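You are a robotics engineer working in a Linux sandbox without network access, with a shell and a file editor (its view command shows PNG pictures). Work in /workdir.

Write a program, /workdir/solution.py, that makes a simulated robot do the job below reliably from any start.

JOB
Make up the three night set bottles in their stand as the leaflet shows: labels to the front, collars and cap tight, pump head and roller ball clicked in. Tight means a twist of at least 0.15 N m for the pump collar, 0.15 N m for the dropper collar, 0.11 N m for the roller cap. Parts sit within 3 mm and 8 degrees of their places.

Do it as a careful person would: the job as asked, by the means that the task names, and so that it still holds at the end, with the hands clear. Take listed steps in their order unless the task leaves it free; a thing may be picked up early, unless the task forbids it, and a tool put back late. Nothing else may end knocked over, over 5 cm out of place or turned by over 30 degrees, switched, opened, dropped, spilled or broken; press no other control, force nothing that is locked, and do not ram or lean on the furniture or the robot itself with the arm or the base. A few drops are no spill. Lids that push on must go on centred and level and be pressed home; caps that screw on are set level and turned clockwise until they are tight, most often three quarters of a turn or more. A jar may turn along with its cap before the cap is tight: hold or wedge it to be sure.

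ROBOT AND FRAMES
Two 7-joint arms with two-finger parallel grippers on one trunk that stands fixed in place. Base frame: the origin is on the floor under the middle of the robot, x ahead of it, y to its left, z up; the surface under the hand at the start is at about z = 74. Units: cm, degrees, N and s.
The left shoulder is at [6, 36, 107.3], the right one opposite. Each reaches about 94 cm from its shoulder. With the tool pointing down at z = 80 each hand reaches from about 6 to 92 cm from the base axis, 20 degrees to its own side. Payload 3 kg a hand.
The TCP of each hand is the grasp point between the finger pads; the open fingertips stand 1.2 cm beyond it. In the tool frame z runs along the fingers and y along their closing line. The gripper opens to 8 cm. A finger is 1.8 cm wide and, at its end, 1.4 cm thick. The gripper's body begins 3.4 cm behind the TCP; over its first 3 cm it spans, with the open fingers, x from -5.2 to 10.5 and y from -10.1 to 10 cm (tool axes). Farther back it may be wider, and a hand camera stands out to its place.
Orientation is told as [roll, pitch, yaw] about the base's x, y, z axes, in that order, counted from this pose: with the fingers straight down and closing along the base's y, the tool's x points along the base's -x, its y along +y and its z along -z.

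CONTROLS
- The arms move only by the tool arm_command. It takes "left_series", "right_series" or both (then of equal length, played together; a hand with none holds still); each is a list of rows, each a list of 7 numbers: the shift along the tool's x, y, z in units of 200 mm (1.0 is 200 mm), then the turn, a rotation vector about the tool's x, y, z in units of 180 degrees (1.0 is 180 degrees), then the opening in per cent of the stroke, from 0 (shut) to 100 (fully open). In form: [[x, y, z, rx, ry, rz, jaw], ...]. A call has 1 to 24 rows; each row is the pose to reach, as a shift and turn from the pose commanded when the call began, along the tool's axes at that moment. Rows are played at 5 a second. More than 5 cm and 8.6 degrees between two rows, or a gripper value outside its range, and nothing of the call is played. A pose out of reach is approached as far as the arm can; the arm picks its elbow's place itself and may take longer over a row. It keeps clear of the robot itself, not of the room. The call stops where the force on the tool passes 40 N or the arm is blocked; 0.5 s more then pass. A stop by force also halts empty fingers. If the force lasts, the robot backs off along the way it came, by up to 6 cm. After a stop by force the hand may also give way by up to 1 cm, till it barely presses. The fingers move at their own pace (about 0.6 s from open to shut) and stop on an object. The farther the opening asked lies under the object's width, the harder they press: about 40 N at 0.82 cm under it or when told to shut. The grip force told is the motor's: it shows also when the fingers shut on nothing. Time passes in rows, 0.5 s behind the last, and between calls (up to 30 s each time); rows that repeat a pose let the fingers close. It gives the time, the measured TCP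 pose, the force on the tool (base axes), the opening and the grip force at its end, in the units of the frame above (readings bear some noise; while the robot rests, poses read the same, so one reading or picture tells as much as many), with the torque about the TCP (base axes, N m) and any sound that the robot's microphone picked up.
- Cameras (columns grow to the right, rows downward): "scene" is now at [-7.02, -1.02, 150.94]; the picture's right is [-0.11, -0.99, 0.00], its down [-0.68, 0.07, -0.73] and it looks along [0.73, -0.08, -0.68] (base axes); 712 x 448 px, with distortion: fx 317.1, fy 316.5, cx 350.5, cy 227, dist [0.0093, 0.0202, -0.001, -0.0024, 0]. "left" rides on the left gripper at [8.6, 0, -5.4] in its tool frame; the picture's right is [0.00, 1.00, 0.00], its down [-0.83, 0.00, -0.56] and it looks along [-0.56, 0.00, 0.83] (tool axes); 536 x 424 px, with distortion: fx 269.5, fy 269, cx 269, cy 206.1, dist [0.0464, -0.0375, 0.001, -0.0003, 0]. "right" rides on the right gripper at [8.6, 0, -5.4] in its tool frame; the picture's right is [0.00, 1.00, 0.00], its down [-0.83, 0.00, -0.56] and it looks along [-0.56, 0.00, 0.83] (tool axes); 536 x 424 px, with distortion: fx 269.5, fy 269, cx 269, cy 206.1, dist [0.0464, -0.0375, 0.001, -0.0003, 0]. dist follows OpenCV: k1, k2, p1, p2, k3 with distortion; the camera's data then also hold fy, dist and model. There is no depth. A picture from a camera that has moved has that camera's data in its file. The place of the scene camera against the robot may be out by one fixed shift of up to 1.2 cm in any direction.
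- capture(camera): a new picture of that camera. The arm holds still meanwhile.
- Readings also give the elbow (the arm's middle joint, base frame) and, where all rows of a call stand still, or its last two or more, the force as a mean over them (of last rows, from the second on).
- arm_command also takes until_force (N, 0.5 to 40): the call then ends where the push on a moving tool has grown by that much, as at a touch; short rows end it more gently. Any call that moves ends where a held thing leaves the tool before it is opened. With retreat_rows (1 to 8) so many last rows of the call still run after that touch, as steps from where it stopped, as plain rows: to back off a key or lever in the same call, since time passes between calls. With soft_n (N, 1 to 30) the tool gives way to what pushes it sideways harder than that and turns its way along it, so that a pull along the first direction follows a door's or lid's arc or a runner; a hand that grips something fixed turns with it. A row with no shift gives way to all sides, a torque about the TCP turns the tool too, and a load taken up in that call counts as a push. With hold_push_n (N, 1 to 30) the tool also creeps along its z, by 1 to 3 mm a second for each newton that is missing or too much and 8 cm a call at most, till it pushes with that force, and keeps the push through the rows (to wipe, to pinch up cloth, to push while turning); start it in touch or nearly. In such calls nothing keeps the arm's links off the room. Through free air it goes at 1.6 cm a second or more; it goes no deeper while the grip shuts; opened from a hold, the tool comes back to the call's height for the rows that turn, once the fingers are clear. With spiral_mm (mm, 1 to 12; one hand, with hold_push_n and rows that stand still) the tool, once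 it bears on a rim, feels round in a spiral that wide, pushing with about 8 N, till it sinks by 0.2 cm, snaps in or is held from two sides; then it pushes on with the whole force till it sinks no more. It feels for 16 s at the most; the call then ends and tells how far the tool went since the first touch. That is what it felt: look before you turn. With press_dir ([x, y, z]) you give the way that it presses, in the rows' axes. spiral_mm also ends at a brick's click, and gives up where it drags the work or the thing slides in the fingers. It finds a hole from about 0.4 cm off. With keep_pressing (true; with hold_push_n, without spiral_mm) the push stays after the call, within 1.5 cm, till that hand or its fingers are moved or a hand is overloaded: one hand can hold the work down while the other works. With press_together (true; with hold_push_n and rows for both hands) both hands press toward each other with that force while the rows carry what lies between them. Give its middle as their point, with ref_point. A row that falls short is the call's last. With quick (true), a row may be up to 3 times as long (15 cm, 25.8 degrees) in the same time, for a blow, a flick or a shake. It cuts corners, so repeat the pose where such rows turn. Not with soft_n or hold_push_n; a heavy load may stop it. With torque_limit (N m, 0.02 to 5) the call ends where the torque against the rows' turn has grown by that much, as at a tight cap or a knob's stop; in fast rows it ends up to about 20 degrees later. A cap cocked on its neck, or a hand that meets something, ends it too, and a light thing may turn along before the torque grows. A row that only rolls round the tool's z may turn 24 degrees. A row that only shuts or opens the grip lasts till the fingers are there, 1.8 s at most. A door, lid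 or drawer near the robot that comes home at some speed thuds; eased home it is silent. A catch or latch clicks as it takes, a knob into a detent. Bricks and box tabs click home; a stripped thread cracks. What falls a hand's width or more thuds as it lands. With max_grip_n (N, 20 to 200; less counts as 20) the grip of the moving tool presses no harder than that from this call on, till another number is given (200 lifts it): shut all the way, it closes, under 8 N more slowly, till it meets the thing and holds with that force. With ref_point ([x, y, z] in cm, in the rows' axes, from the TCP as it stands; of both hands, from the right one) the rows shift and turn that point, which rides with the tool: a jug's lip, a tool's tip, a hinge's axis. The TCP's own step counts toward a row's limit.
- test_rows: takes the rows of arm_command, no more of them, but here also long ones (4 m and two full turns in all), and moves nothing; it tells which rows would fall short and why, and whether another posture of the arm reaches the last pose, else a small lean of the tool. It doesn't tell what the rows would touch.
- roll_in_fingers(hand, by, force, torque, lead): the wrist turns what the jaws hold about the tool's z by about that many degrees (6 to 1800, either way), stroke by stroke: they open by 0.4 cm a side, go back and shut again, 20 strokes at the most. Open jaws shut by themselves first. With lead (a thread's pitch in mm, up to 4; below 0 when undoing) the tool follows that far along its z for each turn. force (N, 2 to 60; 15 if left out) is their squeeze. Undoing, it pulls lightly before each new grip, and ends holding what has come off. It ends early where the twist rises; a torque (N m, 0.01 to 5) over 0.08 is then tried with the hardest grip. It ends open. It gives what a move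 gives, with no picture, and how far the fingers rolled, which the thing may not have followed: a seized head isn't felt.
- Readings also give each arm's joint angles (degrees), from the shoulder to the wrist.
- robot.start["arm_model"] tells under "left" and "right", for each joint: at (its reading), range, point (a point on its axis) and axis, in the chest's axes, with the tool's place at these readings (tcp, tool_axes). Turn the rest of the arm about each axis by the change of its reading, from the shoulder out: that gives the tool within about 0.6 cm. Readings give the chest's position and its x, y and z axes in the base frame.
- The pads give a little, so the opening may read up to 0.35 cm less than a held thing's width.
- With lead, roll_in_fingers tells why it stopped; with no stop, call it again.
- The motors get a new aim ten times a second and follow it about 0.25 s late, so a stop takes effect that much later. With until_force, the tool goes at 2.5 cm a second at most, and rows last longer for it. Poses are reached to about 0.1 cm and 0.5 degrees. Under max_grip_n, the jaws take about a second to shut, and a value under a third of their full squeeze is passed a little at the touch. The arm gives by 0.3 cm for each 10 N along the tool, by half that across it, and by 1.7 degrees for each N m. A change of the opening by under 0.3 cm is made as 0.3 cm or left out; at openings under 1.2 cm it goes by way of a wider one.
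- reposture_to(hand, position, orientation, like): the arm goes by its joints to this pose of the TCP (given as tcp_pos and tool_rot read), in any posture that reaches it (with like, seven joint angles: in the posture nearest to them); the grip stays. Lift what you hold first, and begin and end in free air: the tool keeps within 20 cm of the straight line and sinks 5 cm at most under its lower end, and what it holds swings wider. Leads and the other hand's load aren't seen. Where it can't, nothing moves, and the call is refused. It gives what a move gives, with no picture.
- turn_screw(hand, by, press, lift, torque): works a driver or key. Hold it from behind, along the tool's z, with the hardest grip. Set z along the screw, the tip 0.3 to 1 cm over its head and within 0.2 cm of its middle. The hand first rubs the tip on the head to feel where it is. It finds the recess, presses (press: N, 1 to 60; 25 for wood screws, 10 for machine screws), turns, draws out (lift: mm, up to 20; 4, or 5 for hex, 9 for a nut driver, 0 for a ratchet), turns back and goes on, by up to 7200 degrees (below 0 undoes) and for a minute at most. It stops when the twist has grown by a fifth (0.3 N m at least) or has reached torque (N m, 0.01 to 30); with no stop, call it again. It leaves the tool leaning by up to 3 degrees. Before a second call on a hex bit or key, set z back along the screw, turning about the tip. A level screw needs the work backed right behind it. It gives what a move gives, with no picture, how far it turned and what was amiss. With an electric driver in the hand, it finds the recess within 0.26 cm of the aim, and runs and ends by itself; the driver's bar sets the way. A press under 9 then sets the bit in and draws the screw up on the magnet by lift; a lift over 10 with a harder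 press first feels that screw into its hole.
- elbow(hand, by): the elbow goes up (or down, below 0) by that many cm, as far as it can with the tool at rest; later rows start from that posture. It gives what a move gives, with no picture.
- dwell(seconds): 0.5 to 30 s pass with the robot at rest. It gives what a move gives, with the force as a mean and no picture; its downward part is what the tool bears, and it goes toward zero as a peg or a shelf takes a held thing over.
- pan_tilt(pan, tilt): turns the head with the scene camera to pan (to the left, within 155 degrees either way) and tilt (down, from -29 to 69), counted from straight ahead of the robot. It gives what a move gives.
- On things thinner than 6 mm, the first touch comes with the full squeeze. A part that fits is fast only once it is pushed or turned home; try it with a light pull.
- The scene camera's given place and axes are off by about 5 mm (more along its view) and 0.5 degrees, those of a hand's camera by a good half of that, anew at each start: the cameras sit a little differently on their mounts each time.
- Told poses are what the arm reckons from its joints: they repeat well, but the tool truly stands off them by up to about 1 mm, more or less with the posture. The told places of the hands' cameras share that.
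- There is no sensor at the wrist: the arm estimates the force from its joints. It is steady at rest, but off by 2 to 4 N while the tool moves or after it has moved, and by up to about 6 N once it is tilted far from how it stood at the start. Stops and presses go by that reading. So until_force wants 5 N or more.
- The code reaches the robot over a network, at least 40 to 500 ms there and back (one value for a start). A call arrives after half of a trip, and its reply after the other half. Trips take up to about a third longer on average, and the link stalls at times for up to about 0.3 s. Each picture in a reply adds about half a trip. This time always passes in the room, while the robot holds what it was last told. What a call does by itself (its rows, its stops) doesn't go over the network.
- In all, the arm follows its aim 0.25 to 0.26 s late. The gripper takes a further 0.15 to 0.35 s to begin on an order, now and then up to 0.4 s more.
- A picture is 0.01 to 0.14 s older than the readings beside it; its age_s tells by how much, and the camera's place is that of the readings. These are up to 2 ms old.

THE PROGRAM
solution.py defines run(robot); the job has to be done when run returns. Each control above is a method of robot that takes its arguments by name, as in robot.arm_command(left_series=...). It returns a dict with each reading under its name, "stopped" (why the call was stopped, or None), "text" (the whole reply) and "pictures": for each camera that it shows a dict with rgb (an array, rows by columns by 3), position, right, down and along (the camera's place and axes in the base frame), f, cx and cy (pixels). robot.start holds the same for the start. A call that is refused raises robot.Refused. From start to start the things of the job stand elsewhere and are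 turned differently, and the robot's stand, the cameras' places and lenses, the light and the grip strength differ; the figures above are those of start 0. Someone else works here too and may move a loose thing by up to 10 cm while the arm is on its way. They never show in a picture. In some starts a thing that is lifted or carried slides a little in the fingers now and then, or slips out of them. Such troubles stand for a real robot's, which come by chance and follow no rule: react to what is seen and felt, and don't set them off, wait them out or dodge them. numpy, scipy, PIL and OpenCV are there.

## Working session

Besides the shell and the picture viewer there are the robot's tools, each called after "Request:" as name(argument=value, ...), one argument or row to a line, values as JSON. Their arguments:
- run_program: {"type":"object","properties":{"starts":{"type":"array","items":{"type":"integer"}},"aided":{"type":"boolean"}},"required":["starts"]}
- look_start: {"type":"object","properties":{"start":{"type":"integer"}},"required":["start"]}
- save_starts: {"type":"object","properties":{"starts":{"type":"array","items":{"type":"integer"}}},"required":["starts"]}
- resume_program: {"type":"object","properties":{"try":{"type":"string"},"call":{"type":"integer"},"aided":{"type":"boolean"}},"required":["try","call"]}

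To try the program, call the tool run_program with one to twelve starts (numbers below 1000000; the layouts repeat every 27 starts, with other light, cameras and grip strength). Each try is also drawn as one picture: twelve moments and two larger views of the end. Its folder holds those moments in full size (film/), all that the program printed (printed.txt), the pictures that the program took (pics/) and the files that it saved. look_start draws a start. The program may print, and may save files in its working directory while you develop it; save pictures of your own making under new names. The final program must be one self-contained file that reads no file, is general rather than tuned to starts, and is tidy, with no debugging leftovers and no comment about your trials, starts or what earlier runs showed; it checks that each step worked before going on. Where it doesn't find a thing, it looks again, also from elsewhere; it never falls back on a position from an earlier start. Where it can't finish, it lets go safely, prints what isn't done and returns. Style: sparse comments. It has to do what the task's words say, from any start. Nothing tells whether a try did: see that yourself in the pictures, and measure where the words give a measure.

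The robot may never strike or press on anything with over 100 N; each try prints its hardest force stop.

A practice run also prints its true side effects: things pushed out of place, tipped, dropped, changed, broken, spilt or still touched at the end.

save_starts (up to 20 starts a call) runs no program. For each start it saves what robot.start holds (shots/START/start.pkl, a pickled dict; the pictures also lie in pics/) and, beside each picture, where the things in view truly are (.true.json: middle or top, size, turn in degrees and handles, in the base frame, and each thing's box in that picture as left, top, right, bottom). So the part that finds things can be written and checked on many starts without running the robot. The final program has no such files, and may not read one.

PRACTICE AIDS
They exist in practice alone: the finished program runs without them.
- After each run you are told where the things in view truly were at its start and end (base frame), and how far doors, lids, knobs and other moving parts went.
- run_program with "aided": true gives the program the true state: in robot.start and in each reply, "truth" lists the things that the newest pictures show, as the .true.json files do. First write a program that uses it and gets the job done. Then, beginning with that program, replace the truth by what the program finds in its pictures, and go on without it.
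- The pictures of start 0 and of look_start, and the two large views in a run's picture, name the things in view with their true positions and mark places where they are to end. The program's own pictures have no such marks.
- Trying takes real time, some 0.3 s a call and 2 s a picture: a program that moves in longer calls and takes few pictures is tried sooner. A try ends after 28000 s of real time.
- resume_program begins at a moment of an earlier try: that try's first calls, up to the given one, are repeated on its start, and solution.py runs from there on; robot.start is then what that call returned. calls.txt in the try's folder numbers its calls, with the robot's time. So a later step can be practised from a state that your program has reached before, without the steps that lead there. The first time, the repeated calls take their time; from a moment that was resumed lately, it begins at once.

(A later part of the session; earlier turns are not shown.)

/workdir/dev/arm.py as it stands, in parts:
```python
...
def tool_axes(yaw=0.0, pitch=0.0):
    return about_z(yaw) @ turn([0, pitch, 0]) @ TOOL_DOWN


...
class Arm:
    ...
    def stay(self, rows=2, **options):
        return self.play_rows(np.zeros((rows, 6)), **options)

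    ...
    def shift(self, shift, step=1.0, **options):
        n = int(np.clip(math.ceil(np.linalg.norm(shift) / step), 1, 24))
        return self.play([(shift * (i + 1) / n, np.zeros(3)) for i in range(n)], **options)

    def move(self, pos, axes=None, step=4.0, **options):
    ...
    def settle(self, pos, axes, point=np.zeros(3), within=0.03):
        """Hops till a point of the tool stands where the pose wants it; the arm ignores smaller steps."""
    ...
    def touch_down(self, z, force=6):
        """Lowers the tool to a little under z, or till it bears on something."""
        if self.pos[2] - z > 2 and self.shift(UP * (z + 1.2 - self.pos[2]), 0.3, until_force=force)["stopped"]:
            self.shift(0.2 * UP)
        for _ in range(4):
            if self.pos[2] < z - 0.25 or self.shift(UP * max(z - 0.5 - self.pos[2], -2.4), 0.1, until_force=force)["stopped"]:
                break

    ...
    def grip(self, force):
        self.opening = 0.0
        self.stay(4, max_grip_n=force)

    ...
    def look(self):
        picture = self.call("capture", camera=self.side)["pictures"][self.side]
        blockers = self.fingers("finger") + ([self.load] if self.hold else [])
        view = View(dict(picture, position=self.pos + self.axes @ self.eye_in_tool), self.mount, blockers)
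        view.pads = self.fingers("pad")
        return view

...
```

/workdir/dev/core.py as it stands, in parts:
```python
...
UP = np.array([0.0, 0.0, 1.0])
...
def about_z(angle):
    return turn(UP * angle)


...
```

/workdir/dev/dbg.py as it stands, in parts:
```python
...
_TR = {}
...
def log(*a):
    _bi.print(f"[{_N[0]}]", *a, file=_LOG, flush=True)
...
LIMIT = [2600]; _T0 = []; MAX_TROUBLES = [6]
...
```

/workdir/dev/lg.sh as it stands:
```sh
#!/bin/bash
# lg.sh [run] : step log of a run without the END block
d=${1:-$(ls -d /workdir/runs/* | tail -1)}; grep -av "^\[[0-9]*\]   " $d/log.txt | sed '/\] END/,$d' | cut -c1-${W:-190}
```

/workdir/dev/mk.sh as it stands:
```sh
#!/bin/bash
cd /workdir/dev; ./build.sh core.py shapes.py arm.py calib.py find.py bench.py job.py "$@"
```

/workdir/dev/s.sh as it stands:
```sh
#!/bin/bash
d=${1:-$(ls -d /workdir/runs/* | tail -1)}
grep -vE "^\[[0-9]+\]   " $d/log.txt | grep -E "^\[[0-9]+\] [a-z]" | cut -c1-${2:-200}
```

View /workdir/m.png

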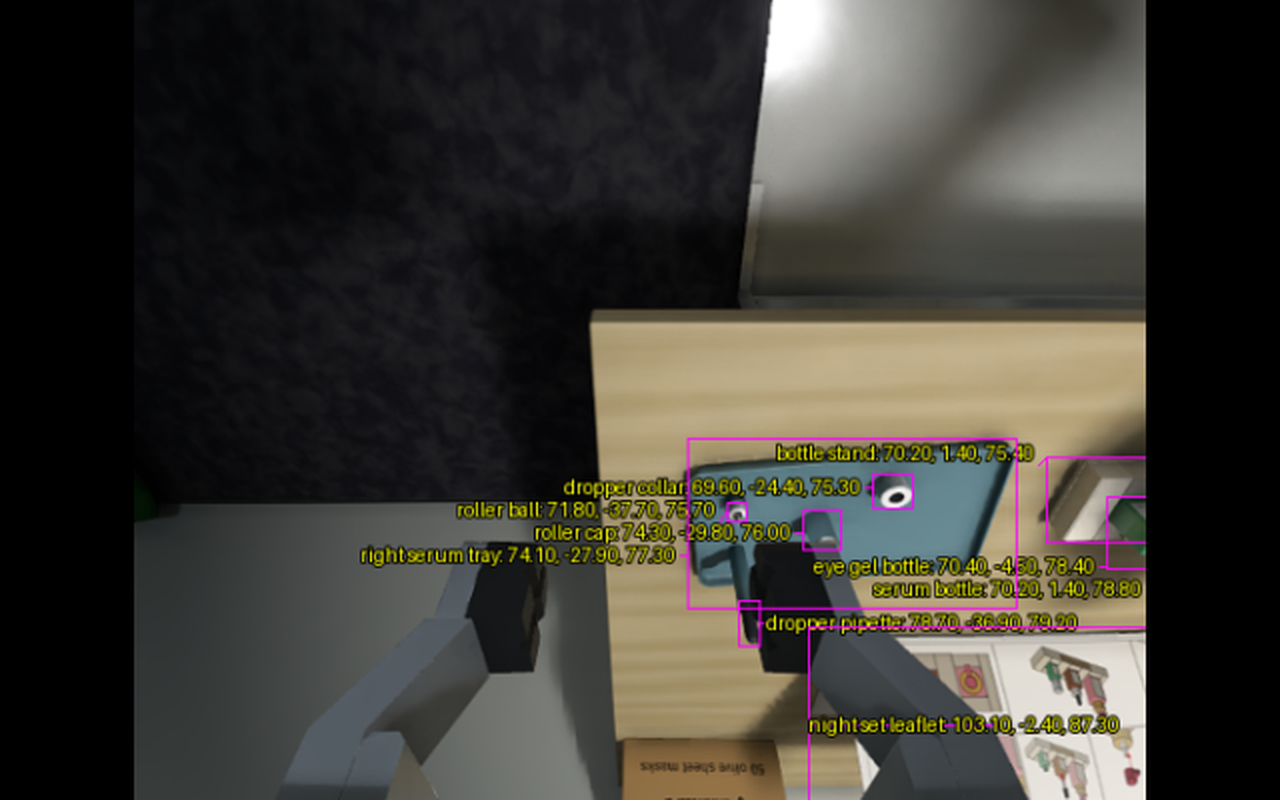

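```bash
cd /workdir
cat dev/mkres.py dev/x14.py dev/x13.py dev/obs2.py; W=120 dev/lg.sh runs/080_start3 | sed -n '/fit_part pump stem/,/start_thread/p'; grep -n "tilt" runs/060*/solution.py | tail -12 | cut -c1-220
```

```text
"""mkres.py RUN CALL X.py : solution.py that resumes with the job's state as of the last capture before CALL and runs X.py's experiment(job)"""
import sys, glob, pickle, subprocess, numpy as np
run, call, x = sys.argv[1], int(sys.argv[2]), sys.argv[3]
caps = [f for f in sorted(glob.glob(f"/workdir/runs/{run}/v*.pkl")) if int(f[-8:-4]) <= call]
arms = {}
for f in caps[::-1]:
    p, r, side, mount, eye = pickle.load(open(f, "rb"))
    if f == caps[-1]: state = r["state"]
    if side not in arms and f != caps[0]: arms[side] = (list(map(float, mount)), list(map(float, eye)), float(r["state"]["level"]))
    if len(arms) == 2: break
start = pickle.load(open(f"/workdir/shots/{int(run.split('start')[1]) % 27}/start.pkl", "rb"))
tol = lambda v: np.asarray(v).tolist()
model = {s: {k: tol(v) for k, v in m.items()} for s, m in start["arm_model"].items() if s in ("left", "right")}
things = {n: (tol(p), tol(a)) for n, (p, a) in state["things"].items()}
hold = state["hold"] and (state["hold"][0], tol(state["hold"][1]), tol(state["hold"][2]))
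open("/workdir/dev/res.py", "w").write(f'''
_ARMS = {arms!r}
_MODEL = {model!r}
_THINGS = {things!r}
def _run(robot):
    class P:
        start = dict(robot.start, arm_model=_MODEL, pictures={{s: dict(position=np.zeros(3)) for s in ("left", "right")}})
        def __getattr__(self, k): return getattr(robot, k)
    job = Job(P())
    for a in job.arms:
        m, e, a.level = _ARMS[a.side]; a.mount, a.eye_in_tool = np.array(m), np.array(e)
        a.opening = 0.0 if a.readings[a.side + "_grasp_force"] > 5 else a.gap
    job.things = {{n: Body(SHAPES[n.split()[-1] if n in TRAYS else n], p, x) for n, (p, x) in _THINGS.items()}}
    job.mounted = {state["mounted"]!r}
    job.scores = {{n: 0.4 for n in job.things}}
    job.old_hold = {hold!r}
    experiment(job)
def TT(a, *names):
    a.look(); log("TRUE", *[f"{{n[:8]}} {{_TR[n]['centre']}} {{_TR[n]['foot_top_z']}} y{{_TR[n]['yaw']}} t{{_TR[n]['tilt']}} |" for n in names or ("pump collar", "pump stem", "lotion bottle")])
''')
subprocess.run(["/workdir/dev/mk.sh", "dbg.py", "res.py", x])
print(state["mounted"], hold and hold[0])
def experiment(job):
    a, b = job.arms
    def T(): return " ".join(f"{_TR[n]['centre']} y{_TR[n]['yaw']} t{_TR[n]['tilt']} |" for n in ("pump collar", "pump stem", "lotion bottle"))
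    def S(tag): a.look(); log(tag, round(a.yaw), a.pos, a.force, a.twist, T())
    step = 159.5 / 16
    r = a.play_rows([(0, 0, 0, 0, 0, step * (i + 1) / 180) for i in range(10)], hold_push_n=30, torque_limit=.6); S("ten")
    for k in range(4):
        r = a.play_rows([(0, 0, 0, 0, 0, step * (i + 1) / 180) for i in range(2)], hold_push_n=30, torque_limit=.6); S("two")
    a.open(4.4); S("open")
    for k in range(5): a.stay(5); S("wait")
def experiment(job):
    a, b = job.arms
    rng = np.random.default_rng(1)
    C = np.r_[73.45, 10.56, 86.0]
    def T(): return " ".join(f"{_TR[n]['centre'][2]} y{_TR[n]['yaw']} t{_TR[n]['tilt']} |" for n in ("pump collar", "pump stem", "lotion bottle"))
    a.open(4.4); a.look()
    for k in range(50):
        dz = rng.uniform(-.5, .3); push = rng.choice([26, 30]); rate = rng.choice([4, 10, 20]); n = int(min(24, 160 / rate)); grip = int(rng.choice([20, 40]))
        A = tool_axes(75); a.roll(a.yaw - 75, 20)
        a.move(C + (dz + .3) * UP, A, 1); a.settle(C + dz * UP, A, within=.05); a.grip(grip)
        c0, s0 = _TR["pump collar"]["yaw"], _TR["pump stem"]["yaw"]
        r = a.roll(rate * n - .5, rate, hold_push_n=int(push), torque_limit=.6)
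        hand = a.yaw - 75; F = a.force; p = a.pos
        a.open(4.4); a.look()
        log(f"trial dz {dz:.2f} push {push} rate {rate} grip {grip} hand {hand:.0f} col {wrap(_TR['pump collar']['yaw'] - c0 - hand):.0f} stem {wrap(_TR['pump stem']['yaw'] - s0):.0f}", F, p - C - dz * UP, bool(r["stopped"]), T())
        if _TR["pump collar"]["centre"][2] < 85.25: break
        a.move(np.r_[C[:2], 86.4], tool_axes(a.yaw), 1)
import sys, glob, pickle, re
exec("".join(open(f"/workdir/dev/{f}.py").read() for f in ("core", "shapes", "arm", "calib", "find")))
def caps(run):
    logl = open(f"/workdir/runs/{run}/log.txt").read().split("\n")
    for f in sorted(glob.glob(f"/workdir/runs/{run}/v*.pkl")):
        n = int(f[-8:-4]); p, r, side, mount, eye = pickle.load(open(f, "rb"))
        if side != "right": continue
        p["rgb"] = cv2.imdecode(p["rgb"], -1)
        axes = Rotation.from_euler("xyz", r["right_tool_rot"], degrees=True).as_matrix() @ TOOL_DOWN
        v = View(dict(p, position=np.array(r["right_tcp_pos"]) + axes @ eye), mount)
        T = {x["name"]: x for x in (r["truth"] if isinstance(r["truth"], list) else r["truth"]["things"])}
        note = " ".join(l.split("] ", 1)[1][:60] for l in logl if l.startswith(f"[{n-1}] ") and not l.startswith(f"[{n-1}]   ") and "TRUE" not in l)
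        yield n, v, T, note
[149] == fit_part pump stem
[153] -- track_stand True [72.84  4.22 74.01] e[0.04 0.02 0.01] eyaw 0.4 tilt 0.0/0 fit[0.58]
[153] -- inspect pump stem lotion  [73.4 10.6 74.9] e[0.  0.  0.1] eyaw 1.2 tilt 0.2/0 fit[0.54]
[157] -- measure pump stem [76.55 40.98 82.46] e[ 0.05 -0.02  0.06] tilt 0.0/0 fit[0.49] like[0.45]
[159] -- still_there pump stem True fit[0.43]
[163] -- pick pump stem left yaw 0 pitch 0 gap 1.08
[166] -- check_load pump stem False [73.42 10.58 95.65] e[ 0.02 -0.02  0.05] tilt 0.1/0 fit[0.5]
[166] -- still_there stand True fit[0.54]
[172] -- lower pump stem left 0.88 [-0.01  0.01  0.88]
[179] -- track_stand True [72.86  4.2  74.01] e[ 0.06 -0.    0.01] eyaw 0.3 tilt 0.0/0 fit[0.53]
[179] -- inspect pump stem lotion  [73.34 10.59 74.89] e[-0.06 -0.01  0.09] eyaw 0.9 tilt 1.0/0 | pump st [73.51 10.51 8
[179] -- sits pump stem True miss [ 0.04 -0.02  0.92] [73.54 10.5  85.81] e[ 0.04 -0.1   0.11] tilt 1.4/2 fit[0.43]
[179] == fit_part pump collar
[183] -- track_stand True [72.83  4.21 74.  ] e[0.03 0.01 0.  ] eyaw 0.3 tilt 0.0/0 fit[0.55]
[183] -- inspect pump collar lotion  [73.29 10.62 74.89] e[-0.11  0.02  0.09] eyaw 0.9 tilt 1.3/0 | pump st [73.5  10.52
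[187] -- measure pump collar [69.06 36.97 74.44] e[ 0.06 -0.03  0.04] tilt 0.0/0 fit[0.73] like[0.56]
[189] -- still_there pump collar True fit[0.67]
[193] -- pick pump collar left yaw 0 pitch -0 gap 3.13
[197] -- check_load pump collar False [73.52 10.62 88.71] e[0.12 0.02 0.01] tilt 0.1/0 fit[0.4]
[197] -- still_there stand True fit[0.52]
[200] -- lower pump collar left -0.14 [ 0.04 -0.01 -0.14]
[202] == start_thread
134:    def tilt(self):
473:def fit(body, views, shift, tilt=0.0, spin=0.0, others=(), frame=np.eye(3), pivot=(0, 0, 0), reaches=(3, 2, 2, 1.5)):
474:    """Refines a body's pose; shift (cm) and tilt, spin (degrees) are the doubts along and about the frame's axes."""
481:    spread = np.maximum(np.r_[np.broadcast_to(shift, 3), np.broadcast_to(tilt, 2), spin], 1e-4)
948:                arm.call("pan_tilt", pan=pan, tilt=47)
1282:                and body.tilt < 8 and (name in ROUND or abs(wrap(body.yaw - place.yaw)) < 8))
1321:        if collar.tilt > 7 or collar.pos[2] > self.place_of("pump collar").pos[2] + 0.3:
1448:    return f"{body.pos} e{body.pos - t.pos}" + ("" if name in ROUND else f" eyaw {wrap(body.yaw - t.yaw):.1f}") + f" tilt {body.tilt:.1f}/{_TR[name].get('tilt')}" + (" STALE" if _TR[name]["n"] < _N[0] - 3 else "")
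1482:_hook(Job, "after_drop", lambda j, r, a: f"h {a.pos[2] - j.things['lotion bottle'].pos[2] - 12.85:.2f} true {_TR.get('pump collar', {}).get('centre')} t{_TR.get('pump collar', {}).get('tilt')}")
1494:    log("END", *[f"\n  {n} {t['centre']} y{t['yaw']} t{t.get('tilt')}" for n, t in _TR.items()])
1513:    a.look(); log("TRUE", *[f"{n[:8]} {_TR[n]['centre']} {_TR[n]['foot_top_z']} y{_TR[n]['yaw']} t{_TR[n]['tilt']} |" for n in names or ("pump collar", "pump stem", "lotion bottle")])
```

```bash
cd /workdir; ls -d runs/060*; sed -n '1514,$p' runs/060*/solution.py | cut -c1-260; grep -a "TRUE\|tilt" runs/060*/log.txt | grep -v "^\[[0-9]*\]   " | sed -n '1,400p' | awk 'NR%14==0' | cut -c1-200 | tail -14; awk '/^\[17[1-6]\]/' runs/080_start3/log.txt | cut -c1-160; sed -n '171,176p' runs/080_start3/calls.txt
```

```text
runs/060_start3
def hold_at(a, pos, axes, force, base):
    for _ in range(6):
        miss = np.r_[(pos - a.pos)[:2], (a.force[2] - base - force) / 18]
        spin = rotvec(axes @ a.axes.T)
        if np.linalg.norm(miss[:2]) < .08 and abs(miss[2]) < .13 and np.linalg.norm(spin) < .7: break
        miss[2] = np.clip(miss[2], -.8, .8)
        if a.play([(miss * k / 3, spin * k / 3) for k in (1, 2, 3)])["stopped"]: break

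def experiment(job):
    LIMIT[0] = 900
    a, b = job.arms
    C = np.array([73.40, 10.75, 85.4]); W = np.array([73.40, 10.86, 83.0])
    a.opening = 1.8; a.move(C + UP * 12, tool_axes(0))
    H = tool_axes(0, -70)
    b.opening = 8
    cam = C + (-20.5, 0, -.6); tcp = cam - H @ b.eye_in_tool
    log("tcp", tcp)
    b.call("reposture_to", hand="right", position=list(tcp + (-6, -3, 6)), orientation=[0, -70, 0])
    b.play([((tcp - b.pos) * k / 12, rotvec(H @ b.axes.T) * k / 12) for k in range(1, 13)], until_force=10)
    TT(b)
    hi = a.middle_yaw(C) + 135
    A = tool_axes(hi)
    P = np.r_[C[:2], 87.62]
    a.move(C + UP * 6, A, 2); a.move(P + UP * .5, A, 1); a.settle(P + UP * .4, A, within=.05)
    a.opening = 1.4; a.stay(3); fa = a.force[2]
    a.shift(-UP * .9, .1, until_force=6); a.grip(200); TT(b)
    for f in (8, 16, 24, 33, 8, 33):
        hold_at(a, W + 4.5 * UP, A, f, fa); log("FORCE", f, a.force); TT(b)
    for k in range(10):
        yaw = hi - 30 * k
        if k: a.roll(30, 8)
        for d in (None, 0, 45, 90, 135, 180, 225, 270, 315, None):
            T = np.eye(3) if d is None else turn(4.5 * np.cross(UP, about_z(d)[:, 0]))
            if d in (45, 135): continue
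            hold_at(a, W + T @ (4.5 * UP), T @ tool_axes(yaw), 32, fa)
            log("SCAN", d, round(yaw), a.force); TT(b)
    hold_at(a, W + 4.5 * UP, tool_axes(a.yaw), 2, fa); a.open(2); a.shift(UP * 3); TT(b); a.call("dwell", seconds=3); TT(b)
[41] TRUE pump col [73.4, 10.6, 85.3] [84.3, 86.3] y-61.0 t3 | pump ste [73.4, 10.8, 83.1] [77.8, 88.3] y-77.0 t3 | lotion b [73.4, 10.7, 79.8] [74.8, 84.8] y-5.0 t0 |
[80] TRUE pump col [73.1, 10.8, 85.3] [84.3, 86.4] y-121.0 t4 | pump ste [73.2, 10.8, 83.0] [77.8, 88.3] y-138.0 t2 | lotion b [73.2, 10.7, 79.8] [74.8, 84.8] y-5.0 t1 |
[119] TRUE pump col [73.5, 10.8, 85.3] [84.3, 86.3] y180.0 t4 | pump ste [73.5, 10.9, 83.0] [77.8, 88.3] y163.0 t3 | lotion b [73.4, 10.8, 79.8] [74.7, 84.8] y-5.0 t1 |
[157] TRUE pump col [73.4, 10.9, 85.3] [84.4, 86.2] y150.0 t0 | pump ste [73.4, 10.9, 83.0] [77.8, 88.3] y131.0 t0 | lotion b [73.4, 10.8, 79.8] [74.8, 84.8] y-5.0 t0 |
[192] TRUE pump col [73.4, 10.7, 85.3] [84.3, 86.3] y90.0 t3 | pump ste [73.4, 10.8, 83.0] [77.7, 88.3] y72.0 t3 | lotion b [73.4, 10.7, 79.8] [74.8, 84.8] y-5.0 t0 |
[228] TRUE pump col [73.3, 10.8, 85.3] [84.3, 86.4] y30.0 t3 | pump ste [73.3, 10.9, 83.1] [77.8, 88.3] y12.0 t2 | lotion b [73.3, 10.8, 79.8] [74.8, 84.8] y-6.0 t0 |
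[171]   303s l arm_23 {'until_force': 6} p[73.41 10.55 87.64] r[-0.2, 0.0, -4.3] F[-2.9, 0.9, 1.1] Tz-0.02 g1.08/32.1
[172]   305s l arm_17 {'until_force': 6} p[73.41 10.59 87.34] r[-0.2, -0.1, -4.3] F[-0.9, 1.1, 2.7] Tz-0.04 g1.08/31.4 stopped in row 8 (left hand): the force o
[172] -- lower pump stem left 0.88 [-0.01  0.01  0.88]
[173]   306s l arm_3  p[73.41 10.59 87.33] r[-0.2, 0.0, -4.3] F[-1.2, 1.0, 2.2] Tz-0.04 g2.08/0.0
[174]   308s l arm_3  p[73.4  10.57 90.35] r[-0.2, -0.1, -4.3] F[0.1, 0.4, -1.5] Tz0.14 g2.08/0.0
[175]   308s l arm_1  p[73.37 10.58 91.32] r[-0.2, 0.0, -4.3] F[-0.8, -0.5, -0.8] Tz-0.16 g2.08/0.0
[176]   311s l arm_11  p[74.15  9.42 92.97] r[0.0, 0.1, -62.4] F[-2.1, -0.3, 0.4] Tz0.04 g2.08/0.1
171 302.7 s arm_command
172 304.8 s arm_command
173 306.3 s arm_command
174 307.5 s arm_command
175 308.3 s arm_command
176 311.0 s arm_command
```

```bash
cd /workdir/dev; cat > x15.py <<'E'
def experiment(job):
    LIMIT[0] = 900
    a, b = job.arms
    def T(): return " ".join(f"{_TR[n]['centre']} y{_TR[n]['yaw']} t{_TR[n]['tilt']} |" for n in ("pump stem", "lotion bottle"))
    def S(tag): a.look(); log(tag, a.pos, a.force - F0, T())
    F0 = np.zeros(3)
    C = np.array([73.45, 10.57, 89.5]); A = tool_axes(-4)
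    a.opening = 2.1; a.shift(3.5 * UP); a.grip(40); S("start")
    for d in (-90, 90, 0, 180, -45, -135):
        for push in (14,):
            D = about_z(d - 4)[:, 0]
            a.move(C + .8 * UP, A, 1); a.settle(C + .5 * UP, A, within=.06); a.stay(3); F0 = a.force
            a.touch_down(C[2] - 1); S(f"touch {d}")
            a.shift(-push / 16 * UP, .3); S("press")
            for k in range(5 if d in (-90, 90) else 4):
                a.shift(.3 * D, .15); a.stay(2); S(f"side {k}")
                if abs((a.force - F0) @ D) > 7: break
            a.shift(np.r_[(C - a.pos)[:2], 0], .15); S("back")
            a.move(C + 1.2 * UP, A, .5); S("off"); a.stay(10); S("wait")
E
python3 mkres.py 080_start3 173 x15.py
```

```text
['lotion bottle', 'serum bottle', 'eye gel bottle'] pump stem
```

Request:
resume_program(
  try="080_start3",
  call=173,
  aided=true,
)

```text
start 3: the program ran to its end; ended at 440 s after 159 calls; force stops 0; side effects: none; picture: runs/081_start3/film.png
truly, at the start (base frame, cm): bottle stand middle [72.9, 4.2, 75.4], turned -94.0 degrees; lotion bottle middle [76.0, 34.5, 79.4], turned -76.0 degrees; serum bottle middle [77.2, -14.7, 78.4], turned -104.0 degrees; eye gel bottle middle [76.0, 24.0, 78.0], turned -102.0 degrees; pump stem middle [76.5, 41.0, 79.8], turned -90.0 degrees; dropper pipette middle [79.5, -31.5, 79.2], turned -84.0 degrees; pump collar middle [69.0, 37.0, 75.3], turned -90.0 degrees; pump head middle [69.2, 27.8, 75.3], turned -20.0 degrees; dropper collar middle [70.6, -18.9, 75.3], turned -84.0 degrees; roller ball middle [72.6, -32.3, 75.7], turned -84.0 degrees; roller cap middle [75.2, -24.5, 76.0], turned -84.0 degrees; left serum tray middle [73.0, 31.5, 78.2], turned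 -90.0 degrees; right serum tray middle [75.0, -22.5, 77.3], turned -84.0 degrees
truly, at the end (base frame, cm): bottle stand middle [72.8, 4.2, 75.4], turned -95.0 degrees; lotion bottle middle [73.3, 10.6, 79.8], turned -95.0 degrees; serum bottle middle [72.8, 4.2, 78.8], turned -95.0 degrees; eye gel bottle middle [72.4, -1.8, 78.4], turned -95.0 degrees; pump stem middle [73.4, 10.6, 83.1], turned -125.0 degrees; dropper pipette middle [79.5, -31.5, 79.2], turned -84.0 degrees; pump collar middle [69.0, 37.0, 75.3], turned -90.0 degrees; pump head middle [69.2, 27.8, 75.3], turned -20.0 degrees; dropper collar middle [70.6, -18.9, 75.3], turned -84.0 degrees; roller ball middle [72.6, -32.3, 75.7], turned -84.0 degrees; roller cap middle [75.2, -24.5, 76.0], turned -84.0 degrees; left serum tray middle [73.0, 31.5, 78.2], turned -90.0 degrees; night set leaflet middle [105.0, 15.0, 87.3], turned -88.0 degrees; right serum tray middle [75.0, -22.5, 77.3], turned -84.0 degrees
```

```bash
cd /workdir; dev/s.sh "" 170
```

```text
[3] start [73.41 10.53 90.84] [-1.1  0.7 -2.4] [73.5, 10.6, 83.1] y-118.0 t2 | [73.4, 10.6, 79.8] y-95.0 t0 |
[8] touch -90 [73.52 10.53 89.55] [0.5 1.5 3.8] [73.5, 10.6, 83.1] y-118.0 t2 | [73.4, 10.6, 79.8] y-95.0 t0 |
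[10] press [73.61 10.49 89.53] [-1.7  1.6 15.4] [73.5, 10.6, 83.1] y-118.0 t3 | [73.4, 10.6, 79.8] y-95.0 t0 |
[13] side 0 [73.59 10.29 89.52] [-0.9  3.4 15. ] [73.5, 10.5, 83.1] y-118.0 t4 | [73.4, 10.5, 79.8] y-95.0 t0 |
[16] side 1 [73.6  10.02 89.51] [-2.9  3.1 14.7] [73.5, 10.4, 83.1] y-118.0 t5 | [73.4, 10.4, 79.8] y-95.0 t1 |
[19] side 2 [73.58  9.66 89.55] [-1.9  4.2 16.9] [73.5, 10.2, 83.2] y-118.0 t6 | [73.4, 10.3, 79.9] y-95.0 t3 |
[22] side 3 [73.6   9.38 89.58] [-2.1  1.7 17.5] [73.5, 10.0, 83.2] y-118.0 t8 | [73.4, 10.3, 79.9] y-95.0 t4 |
[25] side 4 [73.64  9.34 89.58] [-3.1  6.2 17.7] [73.5, 10.0, 83.2] y-118.0 t8 | [73.4, 10.2, 79.9] y-95.0 t5 |
[27] back [73.44 10.25 89.53] [-0.6  1.7 14.7] [73.5, 10.6, 83.1] y-118.0 t4 | [73.4, 10.6, 79.8] y-95.0 t0 |
[29] off [73.26 10.64 89.88] [-0.9 -1.1  2. ] [73.5, 10.6, 83.1] y-117.0 t1 | [73.4, 10.6, 79.8] y-95.0 t0 |
[31] wait [73.25 10.64 89.87] [-1. -1.  2.] [73.5, 10.6, 83.1] y-117.0 t1 | [73.4, 10.6, 79.8] y-95.0 t0 |
[36] touch 90 [73.47 10.54 89.57] [1.1 0.6 2. ] [73.5, 10.6, 83.1] y-117.0 t2 | [73.4, 10.6, 79.8] y-95.0 t0 |
[38] press [73.57 10.49 89.53] [-0.6 -0.1 14.3] [73.5, 10.6, 83.1] y-117.0 t3 | [73.4, 10.6, 79.8] y-95.0 t0 |
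[41] side 0 [73.61 10.72 89.52] [ 0.3 -2.  14. ] [73.5, 10.6, 83.1] y-117.0 t2 | [73.4, 10.6, 79.8] y-95.0 t0 |
[44] side 1 [73.61 10.98 89.54] [-0.4 -1.4 14. ] [73.5, 10.6, 83.1] y-117.0 t3 | [73.4, 10.6, 79.8] y-95.0 t0 |
[47] side 2 [73.58 11.26 89.53] [ 2.3 -2.2 12.4] [73.5, 10.7, 83.1] y-117.0 t5 | [73.4, 10.7, 79.8] y-95.0 t1 |
[50] side 3 [73.66 11.65 89.57] [-0.5 -4.2 12.6] [73.5, 10.9, 83.2] y-117.0 t7 | [73.4, 10.8, 79.8] y-95.0 t3 |
[53] side 4 [73.72 11.92 89.58] [-2.6 -3.8 13.6] [73.6, 11.1, 83.2] y-118.0 t9 | [73.4, 10.8, 79.9] y-95.0 t4 |
[55] back [73.42 10.63 89.54] [ 1.4  2.1 14.7] [73.5, 10.5, 83.1] y-118.0 t0 | [73.4, 10.5, 79.8] y-95.0 t0 |
[57] off [73.32 10.65 89.84] [-0.1 -2.5 -1.5] [73.5, 10.5, 83.1] y-119.0 t1 | [73.4, 10.5, 79.8] y-95.0 t0 |
[59] wait [73.33 10.65 89.84] [-0.3 -2.3 -1.6] [73.5, 10.5, 83.1] y-119.0 t1 | [73.4, 10.5, 79.8] y-95.0 t0 |
[64] touch 0 [73.44 10.56 89.57] [1.6 1.  0.3] [73.5, 10.5, 83.1] y-119.0 t1 | [73.4, 10.5, 79.8] y-95.0 t0 |
[66] press [73.53 10.53 89.51] [ 1.7 -0.3 12.6] [73.5, 10.5, 83.1] y-119.0 t2 | [73.4, 10.5, 79.8] y-95.0 t0 |
[69] side 0 [73.79 10.49 89.53] [-0.1  0.  13.6] [73.7, 10.5, 83.1] y-119.0 t3 | [73.5, 10.5, 79.8] y-95.0 t1 |
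[72] side 1 [74.14 10.46 89.57] [ 0.2 -0.4 13.3] [73.9, 10.5, 83.2] y-119.0 t5 | [73.6, 10.5, 79.9] y-95.0 t3 |
[75] side 2 [74.41 10.43 89.55] [ 0.1  0.6 13.2] [74.0, 10.5, 83.2] y-119.0 t6 | [73.6, 10.5, 79.9] y-95.0 t4 |
[78] side 3 [74.63 10.38 89.6 ] [-3.9  0.6 15.7] [74.1, 10.4, 83.2] y-119.0 t7 | [73.7, 10.5, 79.9] y-95.0 t5 |
[80] back [73.55 10.57 89.52] [ 1.3 -0.8 13.8] [73.5, 10.6, 83.1] y-119.0 t2 | [73.3, 10.6, 79.8] y-95.0 t1 |
[82] off [73.34 10.72 89.86] [1.7 0.9 1. ] [73.4, 10.5, 83.1] y-119.0 t2 | [73.3, 10.5, 79.8] y-95.0 t0 |
[84] wait [73.34 10.71 89.85] [1.7 0.8 0.8] [73.4, 10.5, 83.1] y-119.0 t2 | [73.3, 10.5, 79.8] y-95.0 t0 |
[89] touch 180 [73.47 10.54 89.56] [-0.9  0.4  0.2] [73.4, 10.6, 83.1] y-127.0 t3 | [73.3, 10.5, 79.8] y-95.0 t0 |
[91] press [73.57 10.5  89.52] [ 0.5  0.8 12.1] [73.5, 10.5, 83.1] y-127.0 t4 | [73.4, 10.5, 79.8] y-95.0 t0 |
[94] side 0 [73.33 10.51 89.54] [ 1.9  2.7 11.9] [73.4, 10.5, 83.1] y-127.0 t3 | [73.3, 10.5, 79.8] y-95.0 t0 |
[97] side 1 [73.08 10.58 89.54] [ 3.7  1.2 11.2] [73.3, 10.5, 83.1] y-127.0 t3 | [73.2, 10.5, 79.8] y-95.0 t1 |
[100] side 2 [72.76 10.61 89.58] [ 2.5 -1.  14. ] [73.1, 10.5, 83.2] y-127.0 t4 | [73.2, 10.5, 79.8] y-95.0 t2 |
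[103] side 3 [72.49 10.63 89.61] [ 2.2 -1.2 12.4] [73.0, 10.5, 83.2] y-127.0 t5 | [73.1, 10.5, 79.9] y-95.0 t4 |
[105] back [73.36 10.49 89.55] [-0.2 -2.4 10.6] [73.5, 10.5, 83.1] y-127.0 t3 | [73.4, 10.5, 79.8] y-95.0 t0 |
[107] off [73.25 10.72 89.76] [-0.5 -0.1 -1.3] [73.5, 10.5, 83.1] y-127.0 t2 | [73.4, 10.5, 79.8] y-95.0 t0 |
[109] wait [73.25 10.72 89.76] [-0.7 -0.1 -1.1] [73.5, 10.5, 83.1] y-127.0 t2 | [73.4, 10.5, 79.8] y-95.0 t0 |
[114] touch -45 [73.46 10.61 89.56] [-0.4  1.4  3.1] [73.5, 10.5, 83.1] y-127.0 t2 | [73.4, 10.5, 79.8] y-95.0 t0 |
[116] press [73.61 10.5  89.53] [-1.6 -1.2 15.5] [73.5, 10.5, 83.1] y-127.0 t3 | [73.4, 10.5, 79.8] y-95.0 t0 |
[119] side 0 [73.8  10.35 89.53] [-2.5  4.  15.1] [73.5, 10.5, 83.1] y-126.0 t4 | [73.4, 10.5, 79.8] y-95.0 t1 |
[122] side 1 [73.99 10.14 89.56] [-3.3  5.3 15. ] [73.7, 10.3, 83.2] y-127.0 t6 | [73.5, 10.4, 79.8] y-95.0 t2 |
[125] side 2 [74.23  9.91 89.6 ] [-3.   4.4 16.4] [73.8, 10.2, 83.2] y-127.0 t7 | [73.5, 10.4, 79.9] y-95.0 t3 |
[128] side 3 [74.38  9.69 89.62] [-2.5  1.3 13.4] [73.9, 10.1, 83.2] y-127.0 t8 | [73.6, 10.3, 79.9] y-95.0 t5 |
[130] back [73.53 10.47 89.52] [ 0.  -1.3 14. ] [73.4, 10.6, 83.1] y-126.0 t3 | [73.3, 10.6, 79.8] y-95.0 t0 |
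[132] off [73.27 10.65 89.91] [-1.8  1.6 -0.1] [73.4, 10.6, 83.1] y-126.0 t3 | [73.3, 10.6, 79.8] y-95.0 t0 |
[134] wait [73.27 10.66 89.86] [-1.8  2.8 -0.3] [73.4, 10.6, 83.1] y-126.0 t3 | [73.3, 10.6, 79.8] y-95.0 t0 |
[139] touch -135 [73.51 10.52 89.58] [-0.7  0.5  1.7] [73.5, 10.6, 83.1] y-126.0 t3 | [73.3, 10.6, 79.8] y-95.0 t0 |
[141] press [73.61 10.5  89.51] [-2.6  0.9 13. ] [73.5, 10.6, 83.1] y-126.0 t4 | [73.4, 10.6, 79.8] y-95.0 t0 |
[144] side 0 [73.4  10.4  89.55] [-0.2  2.6 12.8] [73.4, 10.5, 83.1] y-126.0 t4 | [73.3, 10.5, 79.8] y-95.0 t1 |
[147] side 1 [73.25 10.22 89.56] [ 1.7  1.7 12.8] [73.3, 10.4, 83.1] y-126.0 t4 | [73.3, 10.4, 79.8] y-95.0 t1 |
[150] side 2 [73.06 10.03 89.58] [ 2.2  2.1 13.2] [73.2, 10.3, 83.2] y-126.0 t6 | [73.2, 10.4, 79.9] y-95.0 t3 |
[153] side 3 [72.85  9.8  89.63] [ 0.9  1.9 13.3] [73.1, 10.1, 83.2] y-126.0 t7 | [73.2, 10.3, 79.9] y-95.0 t4 |
[155] back [73.31 10.51 89.54] [-0.2 -0.9 14.3] [73.4, 10.6, 83.1] y-126.0 t3 | [73.3, 10.6, 79.8] y-95.0 t0 |
[157] off [73.26 10.58 89.77] [ 1.1 -1.4  0.4] [73.4, 10.6, 83.1] y-125.0 t3 | [73.3, 10.6, 79.8] y-95.0 t0 |
[159] wait [73.28 10.57 89.81] [ 0.8 -1.2  0.3] [73.4, 10.6, 83.1] y-125.0 t3 | [73.3, 10.6, 79.8] y-95.0 t0 |
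```

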